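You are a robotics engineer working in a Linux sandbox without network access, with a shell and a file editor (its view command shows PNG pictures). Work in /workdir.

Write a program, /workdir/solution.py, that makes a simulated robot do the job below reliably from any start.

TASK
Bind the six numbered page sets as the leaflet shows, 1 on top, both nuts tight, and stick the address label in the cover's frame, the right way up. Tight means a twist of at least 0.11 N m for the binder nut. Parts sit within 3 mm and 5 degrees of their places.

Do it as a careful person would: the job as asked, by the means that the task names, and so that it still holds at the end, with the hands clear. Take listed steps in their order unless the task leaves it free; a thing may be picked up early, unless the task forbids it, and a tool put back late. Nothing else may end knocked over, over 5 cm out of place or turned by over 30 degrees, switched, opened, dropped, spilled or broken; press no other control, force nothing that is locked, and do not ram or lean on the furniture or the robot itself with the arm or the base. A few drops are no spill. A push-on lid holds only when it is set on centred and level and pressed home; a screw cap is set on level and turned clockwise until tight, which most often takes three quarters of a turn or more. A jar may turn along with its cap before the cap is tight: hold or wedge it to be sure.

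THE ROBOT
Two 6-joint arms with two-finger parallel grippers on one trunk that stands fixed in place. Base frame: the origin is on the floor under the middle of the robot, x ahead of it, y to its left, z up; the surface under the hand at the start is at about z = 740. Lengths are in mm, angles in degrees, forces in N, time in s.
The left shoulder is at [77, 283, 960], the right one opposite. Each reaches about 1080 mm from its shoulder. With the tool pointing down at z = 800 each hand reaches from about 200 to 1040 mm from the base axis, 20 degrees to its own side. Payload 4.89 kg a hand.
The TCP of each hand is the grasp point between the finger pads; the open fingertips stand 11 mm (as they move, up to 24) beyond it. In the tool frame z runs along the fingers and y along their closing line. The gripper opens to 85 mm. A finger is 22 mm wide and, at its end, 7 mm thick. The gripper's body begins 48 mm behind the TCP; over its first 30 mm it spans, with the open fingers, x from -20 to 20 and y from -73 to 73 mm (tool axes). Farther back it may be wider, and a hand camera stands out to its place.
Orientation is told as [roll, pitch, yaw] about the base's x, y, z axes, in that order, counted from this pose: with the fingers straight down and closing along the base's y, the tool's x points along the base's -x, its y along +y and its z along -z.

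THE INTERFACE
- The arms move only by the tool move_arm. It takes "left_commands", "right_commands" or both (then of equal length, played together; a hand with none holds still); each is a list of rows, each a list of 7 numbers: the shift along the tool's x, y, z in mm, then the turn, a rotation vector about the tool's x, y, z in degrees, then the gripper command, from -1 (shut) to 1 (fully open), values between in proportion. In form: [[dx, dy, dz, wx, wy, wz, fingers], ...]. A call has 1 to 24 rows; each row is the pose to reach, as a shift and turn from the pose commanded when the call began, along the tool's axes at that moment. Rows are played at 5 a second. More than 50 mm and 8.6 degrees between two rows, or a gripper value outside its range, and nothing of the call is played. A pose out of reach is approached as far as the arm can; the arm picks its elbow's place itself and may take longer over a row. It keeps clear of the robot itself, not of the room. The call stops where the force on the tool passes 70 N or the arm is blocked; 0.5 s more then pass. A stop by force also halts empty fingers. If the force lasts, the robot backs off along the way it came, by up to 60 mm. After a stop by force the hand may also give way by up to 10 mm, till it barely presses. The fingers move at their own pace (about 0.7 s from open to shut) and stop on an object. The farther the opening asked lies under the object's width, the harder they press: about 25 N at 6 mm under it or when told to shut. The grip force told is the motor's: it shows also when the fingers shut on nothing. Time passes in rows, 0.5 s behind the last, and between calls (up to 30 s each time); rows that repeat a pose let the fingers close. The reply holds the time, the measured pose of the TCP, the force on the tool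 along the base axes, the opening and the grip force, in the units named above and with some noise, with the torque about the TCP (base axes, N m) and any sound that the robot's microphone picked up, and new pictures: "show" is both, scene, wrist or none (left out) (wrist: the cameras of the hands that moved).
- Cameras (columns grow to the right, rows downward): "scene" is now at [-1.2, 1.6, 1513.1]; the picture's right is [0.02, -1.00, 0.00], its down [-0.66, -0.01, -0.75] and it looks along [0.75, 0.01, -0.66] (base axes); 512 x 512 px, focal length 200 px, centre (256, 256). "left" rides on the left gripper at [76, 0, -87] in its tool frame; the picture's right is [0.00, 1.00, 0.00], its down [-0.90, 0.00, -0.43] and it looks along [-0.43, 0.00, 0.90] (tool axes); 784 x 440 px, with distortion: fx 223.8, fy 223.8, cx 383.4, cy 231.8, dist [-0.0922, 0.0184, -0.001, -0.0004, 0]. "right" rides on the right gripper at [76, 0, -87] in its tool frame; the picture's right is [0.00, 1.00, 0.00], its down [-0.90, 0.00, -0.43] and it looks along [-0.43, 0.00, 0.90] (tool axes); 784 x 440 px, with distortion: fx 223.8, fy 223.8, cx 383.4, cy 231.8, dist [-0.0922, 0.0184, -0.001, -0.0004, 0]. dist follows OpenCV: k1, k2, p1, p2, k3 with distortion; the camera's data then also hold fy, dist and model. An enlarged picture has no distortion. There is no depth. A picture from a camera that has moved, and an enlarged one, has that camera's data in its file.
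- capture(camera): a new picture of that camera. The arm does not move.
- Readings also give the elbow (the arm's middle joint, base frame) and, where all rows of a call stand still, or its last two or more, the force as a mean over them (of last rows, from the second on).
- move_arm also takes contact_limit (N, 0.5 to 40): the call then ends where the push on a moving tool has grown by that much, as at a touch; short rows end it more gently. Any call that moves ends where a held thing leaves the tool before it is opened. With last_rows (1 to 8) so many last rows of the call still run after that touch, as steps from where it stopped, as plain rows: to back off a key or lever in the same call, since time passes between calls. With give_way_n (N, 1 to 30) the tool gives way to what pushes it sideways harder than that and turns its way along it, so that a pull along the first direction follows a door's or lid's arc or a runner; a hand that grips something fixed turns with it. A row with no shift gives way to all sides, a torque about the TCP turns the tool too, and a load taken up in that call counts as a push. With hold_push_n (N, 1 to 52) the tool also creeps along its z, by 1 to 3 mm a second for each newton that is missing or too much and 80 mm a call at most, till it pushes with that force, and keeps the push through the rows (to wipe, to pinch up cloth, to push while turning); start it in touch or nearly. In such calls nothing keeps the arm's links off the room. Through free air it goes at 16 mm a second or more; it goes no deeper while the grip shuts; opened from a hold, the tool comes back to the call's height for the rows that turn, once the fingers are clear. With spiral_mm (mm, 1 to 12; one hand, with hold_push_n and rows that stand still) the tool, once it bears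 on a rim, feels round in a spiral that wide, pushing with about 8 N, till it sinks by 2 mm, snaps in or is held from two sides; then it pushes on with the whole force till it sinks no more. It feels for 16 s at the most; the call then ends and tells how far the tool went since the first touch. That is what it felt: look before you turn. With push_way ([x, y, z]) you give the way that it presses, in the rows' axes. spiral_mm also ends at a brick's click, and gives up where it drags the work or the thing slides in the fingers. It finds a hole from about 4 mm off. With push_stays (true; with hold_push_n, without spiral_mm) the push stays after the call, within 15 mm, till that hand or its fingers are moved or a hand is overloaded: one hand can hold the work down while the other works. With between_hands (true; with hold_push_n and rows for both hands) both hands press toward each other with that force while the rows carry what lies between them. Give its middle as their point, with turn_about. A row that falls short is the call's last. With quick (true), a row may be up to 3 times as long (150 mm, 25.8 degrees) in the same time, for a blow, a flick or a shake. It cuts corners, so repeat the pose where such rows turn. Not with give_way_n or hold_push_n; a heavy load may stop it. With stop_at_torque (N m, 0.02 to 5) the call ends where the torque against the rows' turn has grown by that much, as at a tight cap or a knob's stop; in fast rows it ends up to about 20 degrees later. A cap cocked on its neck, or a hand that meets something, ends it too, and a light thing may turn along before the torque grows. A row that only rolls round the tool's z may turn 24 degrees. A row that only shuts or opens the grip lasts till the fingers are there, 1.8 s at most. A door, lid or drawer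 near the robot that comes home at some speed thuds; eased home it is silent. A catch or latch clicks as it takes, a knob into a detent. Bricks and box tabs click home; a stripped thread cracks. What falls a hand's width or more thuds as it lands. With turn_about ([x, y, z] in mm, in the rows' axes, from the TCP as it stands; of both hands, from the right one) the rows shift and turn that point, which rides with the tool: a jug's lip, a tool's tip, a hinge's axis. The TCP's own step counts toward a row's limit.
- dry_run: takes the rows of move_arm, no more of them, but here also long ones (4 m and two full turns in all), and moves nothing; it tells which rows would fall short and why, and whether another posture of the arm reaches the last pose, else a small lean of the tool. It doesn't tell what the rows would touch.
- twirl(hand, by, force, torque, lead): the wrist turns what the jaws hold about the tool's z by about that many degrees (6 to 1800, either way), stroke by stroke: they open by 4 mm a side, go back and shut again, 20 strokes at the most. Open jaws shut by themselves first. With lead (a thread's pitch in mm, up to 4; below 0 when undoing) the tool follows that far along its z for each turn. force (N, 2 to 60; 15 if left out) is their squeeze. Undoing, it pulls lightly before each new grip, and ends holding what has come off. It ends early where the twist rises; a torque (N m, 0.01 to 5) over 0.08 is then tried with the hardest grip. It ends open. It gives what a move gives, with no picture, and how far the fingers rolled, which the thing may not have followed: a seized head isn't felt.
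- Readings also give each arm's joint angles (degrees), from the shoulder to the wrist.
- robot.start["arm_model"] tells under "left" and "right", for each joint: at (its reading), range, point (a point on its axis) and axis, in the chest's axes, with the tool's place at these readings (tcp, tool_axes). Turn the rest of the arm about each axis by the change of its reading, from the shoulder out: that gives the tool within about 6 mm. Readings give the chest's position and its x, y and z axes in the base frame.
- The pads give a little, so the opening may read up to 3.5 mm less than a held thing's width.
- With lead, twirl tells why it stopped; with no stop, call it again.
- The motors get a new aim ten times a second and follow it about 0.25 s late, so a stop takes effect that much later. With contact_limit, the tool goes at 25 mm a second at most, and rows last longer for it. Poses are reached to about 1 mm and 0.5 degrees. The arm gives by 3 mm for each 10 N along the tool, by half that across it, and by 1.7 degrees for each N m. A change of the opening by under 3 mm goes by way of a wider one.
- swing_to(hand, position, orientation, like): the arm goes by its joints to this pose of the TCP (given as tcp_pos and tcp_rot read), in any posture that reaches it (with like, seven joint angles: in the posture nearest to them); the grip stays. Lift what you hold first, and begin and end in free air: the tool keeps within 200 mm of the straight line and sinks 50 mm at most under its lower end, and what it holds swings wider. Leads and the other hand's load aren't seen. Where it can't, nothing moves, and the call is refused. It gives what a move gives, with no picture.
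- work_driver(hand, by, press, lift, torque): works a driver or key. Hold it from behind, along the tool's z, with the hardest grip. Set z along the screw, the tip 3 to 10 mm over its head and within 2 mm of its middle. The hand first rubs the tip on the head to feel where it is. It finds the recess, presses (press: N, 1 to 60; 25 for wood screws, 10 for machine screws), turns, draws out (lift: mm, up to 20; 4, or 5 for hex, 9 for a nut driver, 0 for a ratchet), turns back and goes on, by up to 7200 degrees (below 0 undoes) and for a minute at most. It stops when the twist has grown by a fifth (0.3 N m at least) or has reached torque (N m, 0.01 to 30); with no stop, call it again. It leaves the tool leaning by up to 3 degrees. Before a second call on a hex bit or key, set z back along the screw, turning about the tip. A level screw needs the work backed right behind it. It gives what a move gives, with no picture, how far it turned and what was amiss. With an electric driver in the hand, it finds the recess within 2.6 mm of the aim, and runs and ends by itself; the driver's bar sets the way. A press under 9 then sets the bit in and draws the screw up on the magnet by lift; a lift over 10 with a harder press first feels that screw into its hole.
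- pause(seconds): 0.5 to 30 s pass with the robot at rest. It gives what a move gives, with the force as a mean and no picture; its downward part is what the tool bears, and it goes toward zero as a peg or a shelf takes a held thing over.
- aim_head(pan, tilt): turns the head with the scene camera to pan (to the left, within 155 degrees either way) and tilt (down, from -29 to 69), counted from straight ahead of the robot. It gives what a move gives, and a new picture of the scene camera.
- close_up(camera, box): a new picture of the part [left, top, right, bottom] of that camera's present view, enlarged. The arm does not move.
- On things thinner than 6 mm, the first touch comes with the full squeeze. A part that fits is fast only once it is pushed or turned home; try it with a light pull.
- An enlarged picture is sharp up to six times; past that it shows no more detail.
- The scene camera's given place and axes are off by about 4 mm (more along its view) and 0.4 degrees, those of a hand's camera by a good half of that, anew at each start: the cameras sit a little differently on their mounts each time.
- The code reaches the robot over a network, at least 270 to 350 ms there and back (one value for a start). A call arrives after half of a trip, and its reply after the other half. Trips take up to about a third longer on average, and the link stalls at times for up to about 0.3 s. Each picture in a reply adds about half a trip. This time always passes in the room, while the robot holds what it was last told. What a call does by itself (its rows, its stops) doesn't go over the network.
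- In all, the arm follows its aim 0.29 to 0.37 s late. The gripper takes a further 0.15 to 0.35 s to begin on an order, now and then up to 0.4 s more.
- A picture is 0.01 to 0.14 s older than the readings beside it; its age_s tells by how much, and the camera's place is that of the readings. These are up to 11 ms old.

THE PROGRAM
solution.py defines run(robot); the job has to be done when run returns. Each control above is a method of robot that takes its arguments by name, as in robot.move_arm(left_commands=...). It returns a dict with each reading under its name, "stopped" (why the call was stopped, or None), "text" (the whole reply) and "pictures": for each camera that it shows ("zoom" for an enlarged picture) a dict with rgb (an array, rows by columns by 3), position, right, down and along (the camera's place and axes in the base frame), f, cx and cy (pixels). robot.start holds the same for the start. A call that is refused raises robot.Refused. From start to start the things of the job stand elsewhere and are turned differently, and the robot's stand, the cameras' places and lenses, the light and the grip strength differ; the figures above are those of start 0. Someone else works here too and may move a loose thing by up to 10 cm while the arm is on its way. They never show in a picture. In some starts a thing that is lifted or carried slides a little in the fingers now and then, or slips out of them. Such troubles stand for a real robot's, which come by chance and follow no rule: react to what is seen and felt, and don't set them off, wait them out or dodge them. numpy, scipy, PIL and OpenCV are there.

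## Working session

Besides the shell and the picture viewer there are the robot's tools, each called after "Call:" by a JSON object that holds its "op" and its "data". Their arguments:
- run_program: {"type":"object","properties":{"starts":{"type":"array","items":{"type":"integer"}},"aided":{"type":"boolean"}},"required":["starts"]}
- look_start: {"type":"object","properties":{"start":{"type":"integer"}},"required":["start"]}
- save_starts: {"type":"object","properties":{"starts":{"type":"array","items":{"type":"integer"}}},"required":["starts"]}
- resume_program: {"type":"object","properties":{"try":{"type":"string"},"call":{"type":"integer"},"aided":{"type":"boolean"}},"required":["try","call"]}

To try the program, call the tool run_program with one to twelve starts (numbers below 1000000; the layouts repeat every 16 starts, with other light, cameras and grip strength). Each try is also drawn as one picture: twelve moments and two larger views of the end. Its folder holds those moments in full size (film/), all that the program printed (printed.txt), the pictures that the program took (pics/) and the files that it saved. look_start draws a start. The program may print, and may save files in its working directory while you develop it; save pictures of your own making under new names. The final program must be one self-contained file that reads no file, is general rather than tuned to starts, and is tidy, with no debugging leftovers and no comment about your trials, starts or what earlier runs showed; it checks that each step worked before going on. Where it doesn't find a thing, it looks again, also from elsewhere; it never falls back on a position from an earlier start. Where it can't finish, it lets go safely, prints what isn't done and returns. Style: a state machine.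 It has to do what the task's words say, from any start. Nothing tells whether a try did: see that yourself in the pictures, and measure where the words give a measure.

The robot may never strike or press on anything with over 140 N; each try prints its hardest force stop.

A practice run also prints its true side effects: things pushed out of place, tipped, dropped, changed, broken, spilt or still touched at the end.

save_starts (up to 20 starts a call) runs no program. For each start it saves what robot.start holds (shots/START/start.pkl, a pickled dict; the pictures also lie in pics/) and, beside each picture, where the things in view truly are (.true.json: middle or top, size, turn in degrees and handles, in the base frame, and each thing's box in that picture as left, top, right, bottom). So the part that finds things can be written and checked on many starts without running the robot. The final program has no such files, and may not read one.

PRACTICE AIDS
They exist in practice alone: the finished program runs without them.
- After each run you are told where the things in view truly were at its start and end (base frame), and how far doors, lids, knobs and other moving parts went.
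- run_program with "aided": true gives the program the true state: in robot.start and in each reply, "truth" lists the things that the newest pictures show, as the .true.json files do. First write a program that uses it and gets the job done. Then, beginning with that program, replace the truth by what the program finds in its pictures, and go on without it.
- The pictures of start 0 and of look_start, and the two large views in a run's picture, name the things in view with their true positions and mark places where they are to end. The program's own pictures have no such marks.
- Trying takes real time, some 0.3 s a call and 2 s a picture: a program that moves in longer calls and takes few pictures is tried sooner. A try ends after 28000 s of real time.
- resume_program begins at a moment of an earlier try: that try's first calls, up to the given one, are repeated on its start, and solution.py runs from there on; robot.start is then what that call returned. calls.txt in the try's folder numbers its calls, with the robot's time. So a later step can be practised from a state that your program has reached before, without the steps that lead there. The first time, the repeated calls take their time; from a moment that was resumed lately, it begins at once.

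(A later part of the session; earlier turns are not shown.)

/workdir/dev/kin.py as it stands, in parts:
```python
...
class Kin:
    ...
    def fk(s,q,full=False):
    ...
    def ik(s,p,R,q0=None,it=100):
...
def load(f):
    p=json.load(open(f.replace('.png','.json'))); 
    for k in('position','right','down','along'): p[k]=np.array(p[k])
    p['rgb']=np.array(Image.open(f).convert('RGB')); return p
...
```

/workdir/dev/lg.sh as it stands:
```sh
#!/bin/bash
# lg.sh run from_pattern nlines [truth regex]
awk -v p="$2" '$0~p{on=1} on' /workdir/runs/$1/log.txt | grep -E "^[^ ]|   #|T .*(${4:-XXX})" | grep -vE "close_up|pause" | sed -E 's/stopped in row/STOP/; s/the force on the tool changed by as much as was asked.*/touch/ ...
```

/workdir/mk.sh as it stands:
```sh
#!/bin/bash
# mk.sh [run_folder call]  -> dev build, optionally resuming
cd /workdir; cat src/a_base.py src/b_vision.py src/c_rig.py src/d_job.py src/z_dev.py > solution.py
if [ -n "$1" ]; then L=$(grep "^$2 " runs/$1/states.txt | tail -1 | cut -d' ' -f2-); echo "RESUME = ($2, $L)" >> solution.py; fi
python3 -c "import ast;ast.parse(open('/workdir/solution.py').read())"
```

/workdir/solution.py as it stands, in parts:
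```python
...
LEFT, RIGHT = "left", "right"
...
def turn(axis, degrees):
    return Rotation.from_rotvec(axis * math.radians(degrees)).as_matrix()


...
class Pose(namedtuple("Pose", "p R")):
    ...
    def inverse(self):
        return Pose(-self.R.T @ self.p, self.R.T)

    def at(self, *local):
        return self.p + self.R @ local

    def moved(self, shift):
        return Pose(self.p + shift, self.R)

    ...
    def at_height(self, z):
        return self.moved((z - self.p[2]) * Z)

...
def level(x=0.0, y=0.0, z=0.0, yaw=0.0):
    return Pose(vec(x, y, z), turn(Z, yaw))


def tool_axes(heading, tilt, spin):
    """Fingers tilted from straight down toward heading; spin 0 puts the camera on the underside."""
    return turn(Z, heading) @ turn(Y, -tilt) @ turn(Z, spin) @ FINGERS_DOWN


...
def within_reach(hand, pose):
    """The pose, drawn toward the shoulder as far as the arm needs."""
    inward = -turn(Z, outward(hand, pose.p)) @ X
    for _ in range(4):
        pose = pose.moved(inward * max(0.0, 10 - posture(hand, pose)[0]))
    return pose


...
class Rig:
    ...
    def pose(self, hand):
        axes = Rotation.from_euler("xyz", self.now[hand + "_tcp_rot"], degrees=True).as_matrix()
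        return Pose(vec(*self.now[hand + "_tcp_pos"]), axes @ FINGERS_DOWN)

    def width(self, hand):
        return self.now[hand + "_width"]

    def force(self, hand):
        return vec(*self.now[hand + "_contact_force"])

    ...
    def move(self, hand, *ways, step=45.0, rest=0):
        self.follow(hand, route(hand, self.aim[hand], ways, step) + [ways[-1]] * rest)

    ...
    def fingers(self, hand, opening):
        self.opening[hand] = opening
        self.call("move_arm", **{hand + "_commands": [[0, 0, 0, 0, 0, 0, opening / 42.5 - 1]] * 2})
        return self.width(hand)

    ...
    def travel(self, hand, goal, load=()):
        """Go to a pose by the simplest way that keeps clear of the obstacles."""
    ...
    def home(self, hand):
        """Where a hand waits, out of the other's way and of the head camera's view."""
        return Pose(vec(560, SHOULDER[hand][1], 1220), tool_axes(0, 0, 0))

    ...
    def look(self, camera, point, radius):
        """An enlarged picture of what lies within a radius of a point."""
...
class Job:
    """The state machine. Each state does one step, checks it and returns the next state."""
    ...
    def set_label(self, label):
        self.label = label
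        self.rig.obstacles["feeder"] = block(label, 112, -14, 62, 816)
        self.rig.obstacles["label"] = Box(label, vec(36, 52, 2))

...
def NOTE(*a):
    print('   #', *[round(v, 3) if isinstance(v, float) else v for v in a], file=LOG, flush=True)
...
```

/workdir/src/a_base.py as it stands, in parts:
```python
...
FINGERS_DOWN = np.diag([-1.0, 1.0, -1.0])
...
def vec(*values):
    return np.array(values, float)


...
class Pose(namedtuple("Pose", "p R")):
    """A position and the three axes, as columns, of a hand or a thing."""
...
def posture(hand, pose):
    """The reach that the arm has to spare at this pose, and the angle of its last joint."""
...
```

```bash
cd /workdir; cat dev/kin.py; cat dev/truth.py | head -60; cat dev/mock.py | head -120
```

```text
import numpy as np, pickle, json, math
from lib import *
from PIL import Image
class Kin:
    def __init__(s,start,h):
        m=start['arm_model'][h]; s.at=np.array(m['at']); s.rng=np.array(m['range'],float)
        C=np.array(start['chest position']); 
        s.pt=np.array(m['point'])+C; s.ax=np.array(m['axis']); s.tcp=np.array(m['tcp'])+C; s.R=np.array(m['tool_axes']).T
    def fk(s,q,full=False):
        R=np.eye(3); t=np.zeros(3); P=[];A=[]
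        for i in range(7):
            P.append(R@s.pt[i]+t); A.append(R@s.ax[i])
            if i==2: continue
            Q=Rot.from_rotvec(s.ax[i]/np.linalg.norm(s.ax[i])*math.radians(q[i]-s.at[i])).as_matrix()
            t=R@(s.pt[i]-Q@s.pt[i])+t; R=R@Q
        if full: return R@s.tcp+t,R@s.R,np.array(P),np.array(A)
        return R@s.tcp+t,R@s.R
    def ik(s,p,R,q0=None,it=100):
        q=np.array(s.at if q0 is None else q0,float)
        for k in range(it):
            t,Q,P,A=s.fk(q,True)
            e=np.r_[p-t,200*Rot.from_matrix(R@Q.T).as_rotvec()]
            if np.linalg.norm(e)<0.05: break
            J=np.vstack([np.cross(A,t-P).T,200*A.T])
            dq=np.degrees(np.linalg.solve(J.T@J+30*np.eye(7),J.T@e))
            dq*=min(1,15/np.abs(dq).max())
            q=np.clip(q+dq,s.rng[:,0],s.rng[:,1])
        return q,np.linalg.norm(e)
def load(f):
    p=json.load(open(f.replace('.png','.json'))); 
    for k in('position','right','down','along'): p[k]=np.array(p[k])
    p['rgb']=np.array(Image.open(f).convert('RGB')); return p
def ray(pic,uv):
    uv=np.asarray(uv,float)
    x=(uv[...,0]-pic['cx'])/pic['f']; y=(uv[...,1]-pic['cy'])/pic.get('fy',pic['f'])
    if pic.get('dist') is not None:
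        k1,k2,p1,p2,k3=pic['dist']; xd,yd=x,y
        for _ in range(30):
            r2=x*x+y*y; g=1+k1*r2+k2*r2*r2+k3*r2**3
            x,y=(xd-2*p1*x*y-p2*(r2+2*x*x))/g,(yd-p1*(r2+2*y*y)-2*p2*x*y)/g
    return x[...,None]*pic['right']+y[...,None]*pic['down']+pic['along']
def onz(pic,uv,z):
    d=ray(pic,uv); return pic['position']+d*((z-pic['position'][2])/d[...,2])[...,None]
def tri(obs):
    A=np.zeros((3,3));b=np.zeros(3)
    for pic,uv in obs:
        d=ray(pic,uv); d/=np.linalg.norm(d); M=np.eye(3)-np.outer(d,d); A+=M; b+=M@pic['position']
    return np.linalg.solve(A,b)
import glob
# layout: label, nuts, bar, binder, leaflet
L={0:((882,-410,-88),[(714,-234),(956,-254)],(695,-38,-96),(810,0),(1083,18,-91)),
1:((835,-320,-69),[(740,-15),(751,-170)],(1001,58,109),(860,100),(1165,26,-88)),
2:((855,-332,-94),[(792,-148),(933,-111)],(688,8,-98),(810,50),(1117,-16,-80)),
3:((869,-389,-84),[(721,-178),(788,-243)],(921,-261,-22),(810,0),(1085,50,-90)),
4:((872,-302,-59),[(678,-109),(679,-270)],(772,-367,-105),(810,0),(1156,87,-79)),
5:((889,-350,-112),[(653,-236),(714,-103)],(840,-222,-5),(810,0),(1137,75,-71)),
6:((810,-345,-94),[(826,-108),(849,-242)],(864,-174,7),(810,50),(1105,98,-106)),
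7:((771,-290,-98),[(726,-78),(778,-123)],(705,33,58),(810,50),(1032,-91,-96)),
8:((851,-256,-104),[(722,-109),(889,-136)],(683,-249,-51),(810,50),(1099,-66,-87)),
9:((874,-375,-105),[(752,-391),(816,-231)],(712,-232,72),(810,0),(1115,-70,-109)),
10:((743,-595,-75),[(765,-377),(843,-450)],(931,-78,104),(810,-200),(1147,-293,-85)),
11:((751,-423,-68),[(722,-148),(788,-271)],(940,-258,-20),(860,-50),(1203,7,-101)),
12:((876,-253,-89),[(715,-287),(832,-223)],(752,-115,1),(810,50),(1054,141,-90)),
13:((786,-387,-98),[(846,-174),(850,-261)],(656,-106,-123),(810,0),(1092,68,-85)),
14:((724,-498,-78),[(702,-345),(807,-263)],(945,-340,67),(860,-100),(1165,-19,-70)),
15:((847,-417,-75),[(771,-440),(771,-378)],(707,-574,-107),(810,-100),(1118,-41,-109))}
SURV={int(d.split('start')[1])%16:sorted(glob.glob(d+'/pics/*zoom.png')) for d in glob.glob('/workdir/runs/024_*')+glob.glob('/workdir/runs/025_*')}
import sys,time,pickle,inspect as insp
exec(''.join(open('/workdir/src/'+f).read() for f in('a_base.py','b_vision.py','c_rig.py','d_job.py')))
from truth import *
np.set_printoptions(precision=0,suppress=True,linewidth=200)
def NOTE(*a): pass
def state():
    return [f.function for f in insp.stack(0) if f.function in STATES_][0]
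STATES_='survey calibrate pick_sheet thread_sheet check_sheet find_feeder pick_bar set_bar pick_nut set_nut turn_nut peel_label lay_label press_label inspect recover finish'.split()
class Mock:
    class Refused(Exception): pass
    def __init__(s,n):
        s.start=pickle.load(open('/workdir/shots/%d/start.pkl'%n,'rb')); s.r={k:v for k,v in s.start.items() if k!='pictures'}; s.r['stopped']=None
        s.drag=np.zeros(3); s.t=0; s.strokes=0; s.worst={}; s.n=n; s.calls=0; s.looks=0; s.z=0
    def flag(s,kind,v):
        k=(state(),kind); s.worst[k]=min(s.worst.get(k,1e9),round(v))
    def move_arm(s,left_commands=None,right_commands=None,**o):
        h=LEFT if left_commands else RIGHT; rows=left_commands or right_commands; rig=s.job.rig; st=state()
        assert 1<=len(rows)<=24
        p0=rig.pose(h); prev=p0; k=3 if o.get('quick') else 1
        O=rig.pose(other(h)); so=hand_spheres(rig.opening[other(h)]); co=O.p+so[:,:3]@O.R.T
        for r in rows:
            p=p0@Pose(vec(*r[:3]),turn(vec(*r[3:6]),1)); d=prev.inverse()@p; tv=turn_vector(d.R)
            if norm(d.p)>50*k or (norm(tv)>8.6*k): s.flag('ROWLIMIT',-norm(tv))
            sp,j7=posture(h,p)
            if sp<3: s.flag('reach',sp)
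            if abs(j7)>173: s.flag('spin',175-abs(j7))
            op=(r[6]+1)*42.5
            for name,b in rig.obstacles.items():
                if st in('pick_sheet',) and name=='rack' or st in('thread_sheet','pick_sheet','set_bar','set_nut','turn_nut','lay_label','press_label') and name in('stack','posts') or st=='peel_label' and name=='label': continue
                sph=hand_spheres(op); g=b.gap(p.p+sph[:,:3]@p.R.T,sph[:,3])
                if g<6: s.flag(name,g)
            w=p.at(0,0,-242); ww=w-SHOULDER[h]; sw=math.atan2(ww[1],ww[0])-math.asin(WRIST_ASIDE[h]/max(norm(ww[:2]),200)); ac=vec(-math.sin(sw),math.cos(sw),0); lk=np.cross(ac,p.R[:,2]); lk/=norm(lk)
            if (w+100*lk)[2]-40-740<30: s.flag('wrist1',(w+100*lk)[2]-780)
            sph=hand_spheres(op); c=p.p+sph[:,:3]@p.R.T
            g=(np.linalg.norm(c[:,None]-co[None],axis=2)-sph[:,3][:,None]-so[:,3][None]).min()
            if g<25: s.flag('HANDS',g)
            prev=p
        s.t+=len(rows)*0.2+1; s.calls+=1
        s.r[h+'_tcp_pos']=list(p.p); s.r[h+'_tcp_rot']=list(Rotation.from_matrix(p.R@FINGERS_DOWN).as_euler('xyz',degrees=True))
        w={'pick_sheet':2.3,'thread_sheet':2.3,'pick_bar':17.7,'set_bar':17.7,'pick_nut':23,'set_nut':23,'turn_nut':23}.get(st,0.3)
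        s.r[h+'_width']=max(op,w) if op<1 else op; s.r['stopped']=None
        if 'contact_limit' in o and (st in('set_nut','set_bar') and p0.p[2]-p.p[2]>9 or st.startswith('pick') and o['contact_limit']==3): s.r['stopped']='touch'
        if 'hold_push_n' in o and st.startswith('pick'): s.drag+=p.p-p0.p
        s.r['text']=''
        s.r[h+'_contact_force']=[0,0,0]; s.r[h+'_ft_torque']=[0,0,0]
        if 'stop_at_torque' in o:
            s.strokes+=1
            if s.strokes%10==0:
                s.r['stopped']='torque'; s.z=1; s.r[h+'_tcp_pos']=list(p0.p); s.r[h+'_tcp_rot']=list(Rotation.from_matrix(p0.R@FINGERS_DOWN).as_euler('xyz',degrees=True))
        if op>1: s.z=0
        if s.z: s.r[h+'_ft_torque']=[0,0,0.3]
        return dict(s.r)
    def pause(s,seconds): return dict(s.r)
    def aim_head(s,**k): return dict(s.r,pictures={'scene':s.start['pictures']['scene']})
    def close_up(s,camera,box):
        s.looks+=1; s.t+=0.6
        return {'pictures':{'zoom':dict(s.start['pictures'][camera],rgb=np.zeros((20,20,3),np.uint8))}}
def run1(n):
    global find,find_holes,find_post_tips,find_rack,fit_mount
    lab,nuts,bar,B,lf=L[n]; m=Mock(n); j=m.job=Job(m)
    def find(pic,shape,plane,reach,angles=(0,),count=1):
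        z=plane.p[2]
        if shape is BINDER: return [Hit(1,level(*B,z))]
        if shape is LEAFLET: return [Hit(1,level(lf[0],lf[1],740,lf[2]+90)@level(-96))]
        if shape is BAR and count>1: return [Hit(2,level(bar[0],bar[1],z,bar[2]).moved(m.drag))]
        if shape is NUT and count>1: return [Hit(2,level(*nuts[j.nuts_tight],z))]
        if shape is LABEL and count>1: return [Hit(2,level(lab[0],lab[1],z,lab[2]+90))]
        return [Hit(2,plane)]
    find_holes=lambda pic,plane,*a:plane
    find_post_tips=lambda pic,posts,*a:[posts.at(0,-40,0),posts.at(0,40,0)]
    find_rack=lambda *a:(level(B[0]-120,B[1]+290,800),[3,1,4,0,5,2,6])
    fit_mount=lambda s,p:(level(),p)
    t=time.time(); j.run()
    print(n,m.drag,'t',round(m.t),'calls',m.calls,'looks',m.looks,'cpu',round(time.time()-t),m.worst)
if __name__=='__main__':
    for n in map(int,sys.argv[1:]) if sys.argv[1:] else range(16): run1(n)
```

```bash
cd /workdir; W=230 dev/lg.sh 035_start5 'peel_label after call 384' 60 'label|feeder' ; grep -n "blocked" runs/035_start5/calls.txt | head; tail -c 600 runs/035_start5/calls.txt
```

```text
== peel_label after call 384
385 871.0 l 15 [556.9 422.4 1217.0] [-0.1 0.0 0.1] F [0.3 0.4 0.3] T [0.0 -0.02 0.0] w 37.9 
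386 874.4 r 12 [848.7 -341.0 920.3] [-14.9 0.0 95.5] F [-0.5 1.2 -0.2] T [0.02 -0.03 -0.01] w 85.0 
   # label 0.815 0.622 [ 889.11 -349.94  816.  ] -22.5
391 880.9 r 8 [771.3 -350.3 915.6] [-71.7 0.1 67.6] F [0.1 0.1 -1.1] T [0.0 -0.02 -0.02] w 24.4 
392 882.4 r 2 [784.4 -356.1 871.2] [-72.1 0.0 67.6] F [-0.5 -0.1 -0.2] T [-0.02 0.02 0.01] w 24.4 
   # label again 0.635 [-0.17 -0.06  0.  ] 0.0
395 885.8 r 2 [792.9 -360.4 824.7] [-72.0 0.0 67.5] F [0.3 -0.5 -0.4] T [0.03 0.01 0.01] w 24.4 
396 888.6 r 5 [823.2 -371.0 836.1] [-72.0 0.0 67.6] F [-1.6 0.4 0.0] T [0.01 0.0 0.01] w 24.4 STOP 5 (right hand): the arm was blocked (forearm on something outside)
!! SETBACK peel_label STOP 5 (right hand): the arm was blocked (forearm on something outside)
== recover after call 396
398 893.3 r 9 [783.4 -355.4 920.8] [-72.0 0.0 67.6] F [-0.5 -0.3 -0.5] T [0.01 -0.01 0.02] w 24.4 
== peel_label after call 398
399 896.0 r 8 [860.6 -350.5 923.4] [-15.1 0.0 94.6] F [-0.2 -0.1 -0.2] T [-0.04 0.01 0.01] w 85.2 
   # label 0.835 0.635 [ 889.37 -349.9   816.  ] -22.5
404 902.8 r 8 [770.1 -350.4 912.6] [-72.0 0.0 67.6] F [-0.4 0.0 0.7] T [0.0 -0.01 -0.02] w 24.6 
405 904.2 r 2 [784.9 -354.7 867.9] [-72.1 0.0 67.6] F [0.0 -0.1 0.0] T [0.0 0.01 0.0] w 24.6 
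   # label again 0.579 [-0.1  -0.33  0.  ] 0.0
408 907.7 r 2 [793.6 -358.9 824.9] [-72.1 0.1 67.6] F [0.3 0.0 -0.2] T [0.04 0.02 0.02] w 24.6 
409 910.6 r 5 [827.0 -370.7 837.9] [-72.1 0.1 67.6] F [0.8 -0.2 0.7] T [0.01 0.0 0.0] w 24.6 STOP 5 (right hand): the arm was blocked
      T address label (889.0 -350.0 818.0) -112.0 0 [815.0 821.0]
!! SETBACK peel_label STOP 5 (right hand): the arm was blocked
== recover after call 409
411 915.0 r 8 [787.6 -354.1 922.2] [-72.1 0.1 67.6] F [0.3 0.3 0.2] T [-0.02 0.01 0.0] w 24.6 
== peel_label after call 411
412 917.7 r 8 [860.8 -350.5 922.1] [-15.0 0.2 94.8] F [-0.1 -0.5 -0.3] T [0.03 0.02 -0.02] w 85.0 
   # label 0.837 0.634 [ 889.15 -350.05  816.  ] -22.5
417 924.2 r 8 [770.2 -348.4 914.2] [-72.0 -0.1 67.6] F [0.4 0.5 -0.1] T [0.01 -0.03 0.01] w 24.0 
418 925.6 r 2 [784.2 -354.6 867.9] [-72.1 0.0 67.6] F [-0.2 -0.9 -0.4] T [0.02 0.04 -0.01] w 24.0 
   # label again 0.524 [-3.17  0.95  0.  ] 2.0
421 929.2 r 2 [792.2 -358.8 827.0] [-72.0 0.0 67.6] F [-0.1 -0.3 1.0] T [0.0 0.03 0.01] w 24.0 
422 932.1 r 5 [826.3 -372.1 837.8] [-72.0 0.0 67.6] F [-0.3 -1.0 -0.5] T [0.01 -0.02 -0.02] w 24.0 STOP 5 (right hand): the arm was blocked
!! SETBACK peel_label STOP 5 (right hand): the arm was blocked
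== recover after call 422
424 936.9 r 9 [787.4 -356.7 921.2] [-72.0 0.0 67.6] F [-0.2 -1.7 -0.3] T [-0.01 -0.01 0.01] w 24.0 
== peel_label after call 424
425 939.6 r 8 [860.3 -349.9 921.6] [-15.3 0.0 94.9] F [0.4 0.1 -0.3] T [0.01 -0.01 0.02] w 85.2 
   # label 0.83 0.63 [ 889.23 -350.1   816.  ] -22.5
430 946.3 r 8 [769.9 -350.4 914.8] [-71.9 -0.1 67.5] F [0.1 -0.4 -0.3] T [0.0 -0.03 -0.04] w 23.9 
431 947.7 r 2 [784.2 -353.8 869.5] [-72.1 -0.1 67.5] F [-0.4 -0.7 -0.5] T [0.0 0.01 0.0] w 23.9 
   # label again 0.57 [-1.35  0.21  0.  ] -1.0
434 951.1 r 2 [794.3 -359.7 824.3] [-72.1 -0.1 67.5] F [-0.6 -0.4 -0.6] T [0.04 -0.01 0.01] w 23.9 
435 953.3 r 5 [834.2 -375.5 828.0] [-72.2 -0.1 67.6] F [0.8 0.3 -0.3] T [0.01 -0.03 -0.03] w 23.9 
436 955.4 r 2 [834.8 -376.5 825.4] [-71.6 0.2 67.8] F [1.3 3.0 0.2] T [-0.03 0.09 0.1] w 0.6 
      T address label (890.0 -350.0 819.0) -112.0 0 [815.0 823.0]
437 956.6 r 1 [834.8 -376.5 825.3] [-71.6 0.1 67.8] F [-1.6 3.8 0.3] T [-0.02 0.08 0.12] w 0.6 
438 958.0 r 2 [834.9 -376.6 825.5] [-71.4 0.2 67.8] F [0.0 3.1 -2.6] T [-0.05 0.13 -0.09] w 0.6 
439 960.0 r 4 [836.7 -376.9 833.3] [-71.8 0.1 67.3] F [-1.1 0.2 0.2] T [0.03 0.01 0.02] w 0.6 
      T address label (891.0 -350.0 823.0) -112.0 12 [815.0 831.0]
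      T label feeder (935.0 -369.0 777.0) -112.0 0 [740.0 815.0]
440 962.4 r 7 [835.5 -376.0 894.1] [-71.7 0.1 67.3] F [0.2 -0.7 0.4] T [-0.01 0.04 0.03] w 0.6 
      T address label (885.0 -349.0 873.0) -108.0 27 [852.0 894.0]
== lay_label after call 440
441 967.9 l 22 [760.9 17.7 927.5] [9.2 15.5 -178.6] F [0.2 0.1 0.5] T [0.04 0.0 0.01] w 85.3 
      T address label (885.0 -348.0 873.0) -108.0 27 [852.0 894.0]
   # frame 0.94 [0.43 2.25 0.  ] -1.0
444 973.2 r 11 [752.0 -37.9 874.1] [-72.0 0.2 89.0] F [0.2 0.4 0.2] T [-0.01 -0.01 0.0] w 0.6 
      T address label (789.0 6.0 854.0) -86.0 27 [833.0 874.0]
445 975.6 r 7 [750.8 -39.5 836.9] [-72.0 0.2 89.0] F [-0.3 -0.3 -0.2] T [-0.01 -0.01 0.04] w 0.6 
      T address label (791.0 5.0 827.0) -90.0 11 [819.0 835.0]
50 981.0 s close_up
451 983.0 s move_arm
452 984.4 s pause
453 984.7 s close_up
454 988.4 s move_arm
455 990.8 s move_arm
456 993.0 s move_arm
457 995.0 s move_arm
458 997.8 s move_arm
459 1000.0 s move_arm
460 1001.8 s move_arm
461 1005.2 s move_arm
462 1007.5 s move_arm
463 1010.9 s move_arm
464 1013.0 s move_arm
465 1016.5 s move_arm
466 1018.7 s move_arm
467 1022.1 s move_arm
468 1024.9 s move_arm
469 1028.3 s move_arm
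470 1029.9 s move_arm
471 1032.5 s move_arm
472 1033.8 s pause
473 1034.2 s close_up
474 1037.6 s move_arm
475 1040.1 s move_arm
476 1045.7 s move_arm
477 1049.7 s move_arm
```

```bash
cd /workdir/dev; cat > t31.py <<'E'
from kin import *
import pickle
exec(open('/workdir/src/a_base.py').read())
np.set_printoptions(precision=1,suppress=True,linewidth=200)
st=pickle.load(open('/workdir/shots/5/start.pkl','rb'))
k=Kin(st,'right')
print(k.pt, k.ax, k.rng, k.at)
def P(p,r): return Pose(vec(*p),Rotation.from_euler('xyz',r,degrees=True).as_matrix()@FINGERS_DOWN)
q=None
for p,r in [((848.7,-341,920.3),(-14.9,0,95.5)),((800,-345,918),(-45,0,80)),((771.3,-350.3,915.6),(-71.7,0.1,67.6)),((792.9,-360.4,824.7),(-72,0,67.5)),((823.2,-371,826),(-72,0,67.5)),((823.2,-371,836),(-72,0,67.5)),((834.8,-376.5,825.4),(-72,0,67.5))]:
    a=P(p,r); q,e=k.ik(a.p,a.R,q,300); t,R,Pt,A=k.fk(q,True)
    print(p,q,round(e,1),posture('right',a)); print(Pt[1:].round(0).tolist())
E
python3 t31.py; ls ../runs/035_start5/film
```

```text
[[  60.1 -419.8  959.9]
 [  19.2 -288.   959.9]
 [  19.2 -288.   959.9]
 [ 114.6 -395.6 1380.7]
 [ 487.3 -280.  1343.2]
 [ 449.7 -158.7 1343.2]
 [ 545.3 -128.9 1243.3]] [[ 0.   0.   1. ]
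 [-0.3  1.   0. ]
 [ 0.   0.   0. ]
 [-0.3  1.   0. ]
 [ 0.3 -1.   0. ]
 [-1.  -0.3 -0. ]
 [ 0.   0.  -1. ]] [[-170.  170.]
 [ -95.  112.]
 [   0.    0.]
 [   2.  164.]
 [ -66.  273.]
 [-170.  170.]
 [-175.  175.]] [17.2  8.   0.  87.5 95.6 89.9 17.3]
(848.7, -341, 920.3) [  -4.8   38.5    0.    76.1  129.3   87.4 -100. ] 0.0 (173.18301014095346, -99.99213933047665)
[[72.0, -282.0, 960.0], [72.0, -282.0, 960.0], [324.0, -435.0, 1292.0], [680.0, -465.0, 1129.0], [690.0, -339.0, 1129.0], [812.0, -344.0, 1058.0]]
(800, -345, 918) [ -3.   33.7   0.  105.1 183.5  95.  -85. ] 0.0 (319.17780503331016, -85.00325278799274)
[[67.0, -282.0, 960.0], [67.0, -282.0, 960.0], [296.0, -425.0, 1314.0], [554.0, -438.0, 1019.0], [561.0, -312.0, 1019.0], [701.0, -328.0, 1018.0]]
(771.3, -350.3, 915.6) [  2.7  46.3   0.  109.  225.2 113.7 -81.7] 0.0 (341.4929158226523, -81.73832280735573)
[[54.0, -282.0, 960.0], [54.0, -282.0, 960.0], [366.0, -399.0, 1254.0], [530.0, -391.0, 898.0], [525.0, -264.0, 898.0], [647.0, -299.0, 960.0]]
(792.9, -360.4, 824.7) [  1.5  59.3   0.  102.2 231.9 112.7 -82.2] 0.0 (302.72663053934104, -82.16595564236961)
[[56.0, -282.0, 960.0], [56.0, -282.0, 960.0], [425.0, -403.0, 1177.0], [550.0, -400.0, 805.0], [547.0, -273.0, 805.0], [668.0, -309.0, 869.0]]
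(823.2, -371, 826) [  0.3  60.5   0.   97.4 228.4 111.6 -82.6] 0.0 (276.6548531683717, -82.59164880904441)
[[59.0, -282.0, 960.0], [59.0, -282.0, 960.0], [430.0, -411.0, 1169.0], [578.0, -410.0, 807.0], [577.0, -283.0, 807.0], [698.0, -319.0, 870.0]]
(823.2, -371, 836) [  0.3  59.2   0.   97.9 227.6 111.6 -82.6] 0.0 (279.41067249889124, -82.59164880904441)
[[59.0, -282.0, 960.0], [59.0, -282.0, 960.0], [425.0, -411.0, 1177.0], [578.0, -410.0, 817.0], [577.0, -283.0, 817.0], [698.0, -319.0, 880.0]]
(834.8, -376.5, 825.4) [ -0.3  61.1   0.   95.4 227.2 111.1 -82.8] 0.0 (266.5039063286408, -82.7937368108797)
[[61.0, -282.0, 960.0], [61.0, -282.0, 960.0], [432.0, -415.0, 1165.0], [588.0, -415.0, 806.0], [589.0, -288.0, 806.0], [710.0, -325.0, 869.0]]
00_0s.png
01_41s.png
02_84s.png
03_126s.png
04_184s.png
05_259s.png
06_321s.png
07_445s.png
08_619s.png
09_769s.png
10_900s.png
11_1050s.png
```

```bash
cd /workdir/dev; cat t30.py; timeout 100 python3 t30.py | cut -c1-220; cd ..; W=200 dev/lg.sh 035_start12 'peel_label after call 394' 30 'label|feeder'
```

```text
from off import *
import re
for run in ['034_start0','034_start3','034_start7']+['035_start%d'%k for k in(1,10,14,5,12)]:
    lines=open(f'/workdir/runs/{run}/log.txt').read().split('== peel_label',1)[1].split('== lay_label')[0].split('\n')
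    lab=lay(run)[0]; Lb=level(lab[0],lab[1],815,lab[2]+90); n=0; print(run)
    for l in lines:
        m=re.match(r'(\d+) [\d.]+ r \d+ (\[.*?\]) (\[.*?\]) F (\[.*?\]) T (\[.*?\]) w ([\d.]+)',l)
        if m and float(m[6])<3 and n<4:
            T=Pose(vec(*eval(m[2])),Rotation.from_euler('xyz',eval(m[3]),degrees=True).as_matrix()@FINGERS_DOWN); n+=1
            print('  ',m[1],'tip',Lb.inverse().at(*T.at(0,0,23.5)).round(1),'F',(Lb.R.T@eval(m[4])).round(1),'T',Lb.R.T@eval(m[5]),m[6])
034_start0
   358 tip [-17.9 -43.4   2.8] F [-0.4 -1.  -0.7] T [-0.09  0.13  0.08] 0.7
   359 tip [-17.8 -43.2   3.6] F [ 1.5  0.  -8.5] T [-0.27  0.31 -0.01] 0.9
   360 tip [-18.4 -44.1  10.3] F [-0.6  0.   0.3] T [ 0.01 -0.    0.01] 0.5
   361 tip [-17.7 -43.5  15.2] F [ 0.   0.3 -0.2] T [-0.02  0.01  0.04] 0.5
034_start3
   414 tip [-17.1 -43.4   2.1] F [ 0.2 -0.6  0.9] T [-0.   -0.02  0.01] 0.5
   415 tip [-17.1 -43.2   2.7] F [-1.6  0.2 -6.8] T [-0.17  0.25 -0.04] 0.5
   416 tip [-17.2 -43.    5.6] F [-6.8 -1.8 -6. ] T [-0.23 -0.02 -0.22] 1.7
   417 tip [-19.9 -44.4  18.9] F [-0.1 -0.3  0.6] T [-0.02  0.01  0.  ] 0.1
034_start7
   403 tip [-19.9 -43.3   3.1] F [ 0.1 -0.7  1.2] T [ 0.01 -0.03  0.07] 0.4
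   404 tip [-20.  -43.1   3.6] F [-0.4  0.9 -5. ] T [-0.15  0.13 -0.16] 0.4
   405 tip [-19.  -43.4   5.7] F [  1.6  -0.3 -10.2] T [-0.31  0.32  0.  ] 0.8
   406 tip [-19.8 -43.5  14.7] F [ 1.3 -0.2 -1.1] T [-0.01  0.02  0.02] 0.3
035_start1
   424 tip [-16.7 -46.1   2. ] F [1.  0.4 2. ] T [ 0.08 -0.12 -0.02] 0.4
   425 tip [-16.8 -46.1   2.8] F [ 3.2 -1.8 -3.9] T [-0.16  0.06 -0.12] 0.4
   426 tip [-17.2 -45.7   3.3] F [ 1.4 -3.8 -8.9] T [-0.27  0.23 -0.12] 0.7
   427 tip [-17.7 -45.2  14.6] F [ 0.5 -0.5 -0.1] T [-0.02 -0.05 -0.02] 0.3
035_start10
   390 tip [-17.6 -44.8   2.8] F [-0.2  0.5  0. ] T [0.01 0.01 0.01] 0.4
   391 tip [-17.5 -44.7   3.3] F [-2.2  2.7 -7.6] T [-0.2   0.19 -0.02] 0.9
   392 tip [-16.6 -44.7   5.4] F [  1.9   3.4 -10.9] T [-0.27  0.32  0.  ] 0.9
   393 tip [-17.5 -45.3  14.5] F [0.  0.5 0.1] T [ 0.01 -0.    0.  ] 0.5
035_start14
   415 tip [-19.1 -46.3   3.4] F [ 0.  -0.9  0.2] T [-0.03  0.08  0.02] 0.6
   416 tip [-19.  -46.4   3.7] F [-3.6 -2.1 -5.1] T [-0.18  0.22  0.03] 0.7
   417 tip [-18.5 -45.5   9.7] F [-0.5 -0.8 -0.6] T [0.   0.01 0.  ] 0.5
   418 tip [-18.6 -45.2  14.7] F [0.6 0.5 0.2] T [0.01 0.01 0.01] 0.5
035_start5
   436 tip [-18. -45.   3.] F [0.1 3.3 0.2] T [-0.06  0.07  0.1 ] 0.6
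   437 tip [-18.  -45.    2.9] F [-2.9  2.9  0.3] T [-0.05  0.07  0.12] 0.6
   438 tip [-17.9 -45.    3. ] F [-1.2  2.9 -2.6] T [-0.1   0.1  -0.09] 0.6
   439 tip [-16.1 -44.8  11. ] F [-1.1 -0.2  0.2] T [0.02 0.02 0.02] 0.6
035_start12
   407 tip [-17.1 -44.5   2.1] F [ 1.4 -0.6  2.8] T [ 0.06 -0.08 -0.07] 0.1
   408 tip [-17.  -44.5   2.5] F [ 2.  -0.2 -3.8] T [-0.13  0.11 -0.16] 0.1
   409 tip [-17.1 -44.4   3.1] F [  3.2   0.9 -11.8] T [-0.32  0.33 -0.11] 0.1
   410 tip [-15.6 -44.4   8.1] F [  6.1   1.  -14.4] T [-0.38  0.35 -0.13] 0.8
== peel_label after call 394
395 912.0 l 14 [559.8 420.0 1219.2] [-0.2 0.1 0.0] F [0.8 0.2 -0.2] T [0.0 -0.02 0.0] w 38.3 
396 915.7 r 13 [847.3 -248.8 922.0] [-14.8 0.1 102.1] F [-0.1 0.3 -1.2] T [0.0 -0.01 -0.04] w 85.3 
   # label 0.774 0.59 [ 876.11 -253.12  816.  ] 1.0
401 922.5 r 7 [766.0 -300.5 913.6] [-71.8 0.1 90.9] F [0.3 0.1 -0.5] T [-0.01 -0.01 0.01] w 24.0 
402 924.0 r 2 [781.0 -299.6 868.9] [-71.9 0.1 90.9] F [0.4 -0.3 0.7] T [0.02 0.02 -0.02] w 24.0 
   # label again 0.61 [-0.62 -0.45  0.  ] 0.0
405 927.5 r 2 [791.7 -299.8 823.8] [-72.0 0.1 90.9] F [-0.1 0.5 -0.2] T [0.01 0.0 0.05] w 24.0 
406 929.5 r 5 [836.4 -298.0 824.2] [-71.9 0.1 90.9] F [0.0 0.2 -0.4] T [-0.01 -0.01 0.0] w 24.0 
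407 931.4 r 2 [837.3 -298.1 824.4] [-72.0 0.0 90.9] F [1.4 -0.6 2.8] T [0.06 -0.08 -0.07] w 0.1 
      T address label (876.0 -253.0 819.0) -89.0 0 [815.0 823.0]
408 933.1 r 3 [837.5 -298.1 824.9] [-71.6 0.3 90.9] F [2.0 -0.2 -3.8] T [-0.13 0.11 -0.16] w 0.1 
409 934.5 r 2 [837.4 -298.0 825.6] [-71.3 0.4 90.8] F [3.2 1.0 -11.8] T [-0.33 0.32 -0.11] w 0.1 
410 936.4 r 4 [838.9 -297.9 830.7] [-71.1 0.5 90.7] F [6.1 1.1 -14.4] T [-0.39 0.34 -0.13] w 0.8 
      T address label (878.0 -253.0 823.0) -89.0 2 [818.0 829.0]
      T label feeder (926.0 -252.0 780.0) -89.0 2 [740.0 820.0]
!! SETBACK peel_label the label does not come off
== recover after call 410
      T address label (878.0 -253.0 824.0) -89.0 2 [818.0 829.0]
412 941.0 r 8 [793.9 -299.2 920.3] [-72.1 -0.1 91.0] F [0.4 0.0 0.4] T [-0.02 0.0 0.01] w 0.4 
      T address label (832.0 -255.0 899.0) -86.0 27 [878.0 920.0]
      T label feeder (918.0 -253.0 777.0) -90.0 0 [740.0 815.0]
== peel_label after call 412
413 943.5 r 7 [847.4 -256.6 921.9] [-14.9 0.0 101.6] F [0.3 -0.2 -0.3] T [-0.03 0.03 0.01] w 84.7 
      T address label (783.0 -244.0 871.0) -17.0 84 [824.0 919.0]
      T address label (783.0 -252.0 870.0) -1.0 87 [820.0 919.0]
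      T address label (784.0 -258.0 870.0) 11.0 90 [820.0 919.0]
      T address label (785.0 -258.0 869.0) 12.0 90 [818.0 920.0]
      T address label (785.0 -257.0 869.0) 10.0 90 [818.0 920.0]
   # label 0.172 0.05 [ 782.72 -223.5   816.  ] -49.0
```

```bash
cd /workdir; cat > dev/exp_peel.py <<'E'

def run(robot):
    job = Job(robot); rig = job.rig
    T = {t['name']: t for t in robot.start['truth']}
    t = T['address label']
    label = level(t['centre'][0], t['centre'][1], 816, t['yaw'] + 90)
    job.set_label(label)
    variant = VAR[(round(t['centre'][0]), round(t['centre'][1]))]
    NOTE('variant', variant)
    for hand in (LEFT, RIGHT):
        rig.move(hand, within_reach(hand, rig.aim[hand].at_height(1160)), rig.home(hand))
    kind, b = variant
    axes = tool_axes(0, 67, 90)
    grip = Pose(vec(-11.3, b, -0.7) - 30 * axes[:, 2], axes)
    pick = label @ grip
    rig.opening[RIGHT] = 24.0
    rig.travel(RIGHT, label @ level(-70, 0, 90) @ grip)
    rig.move(RIGHT, label @ level(-55, 0, 45) @ grip)
    rig.move(RIGHT, label @ level(-45) @ grip)
    rig.move(RIGHT, pick, step=10)
    rig.fingers(RIGHT, 0)
    def about(point, axis, angle, shift=0 * X):
        return label @ Pose(point + shift, turn(axis, angle)) @ Pose(-point, np.eye(3)) @ grip
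    for k in range(0, 15):
        if kind == 'lift': goal = about(0 * X, X, 0, 1.2 * k * Z)
        if kind == 'roll': goal = about(vec(0, -30, 0), X, -2.5 * k)
        if kind == 'roll0': goal = about(vec(0, -10, 0), X, -2 * k)
        if kind == 'pitch': goal = about(vec(10, 0, 0), Y, 1.0 * k, 0.5 * k * Z)
        if kind == 'pull': goal = about(0 * X, X, 0, k * vec(-1, 0, 0.5))
        rig.move(RIGHT, goal, rest=2)
        NOTE('k', k, 'tip', label.inverse().at(*rig.pose(RIGHT).at(0, 0, 23.5)), 'F', label.R.T @ rig.force(RIGHT), rig.width(RIGHT))
        if k in (0, 5, 10, 14): rig.look('scene', label.p, 100); rig.look(RIGHT, label.p, 70)
    rig.move(RIGHT, goal.moved(60 * Z), step=5)
    rig.look('scene', label.p, 100)
E
cat >> dev/exp_peel.py <<'E'
class Near(dict):
    def __missing__(s, k): return s[min(s, key=lambda q: abs(q[0] - k[0]) + abs(q[1] - k[1]))]
VAR = Near({(882,-410):('lift',-45),(835,-320):('lift',-50),(855,-332):('roll',-45),(869,-389):('roll0',-45),(872,-302):('pitch',-45),(889,-350):('pull',-45),
 (810,-345):('lift',-45),(771,-290):('lift',-50),(851,-256):('roll',-45),(874,-375):('roll0',-45),(743,-595):('pitch',-45),(751,-423):('pull',-45)})
E
./mk.sh; cat dev/exp_peel.py >> solution.py
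```

```text
(no output)
```

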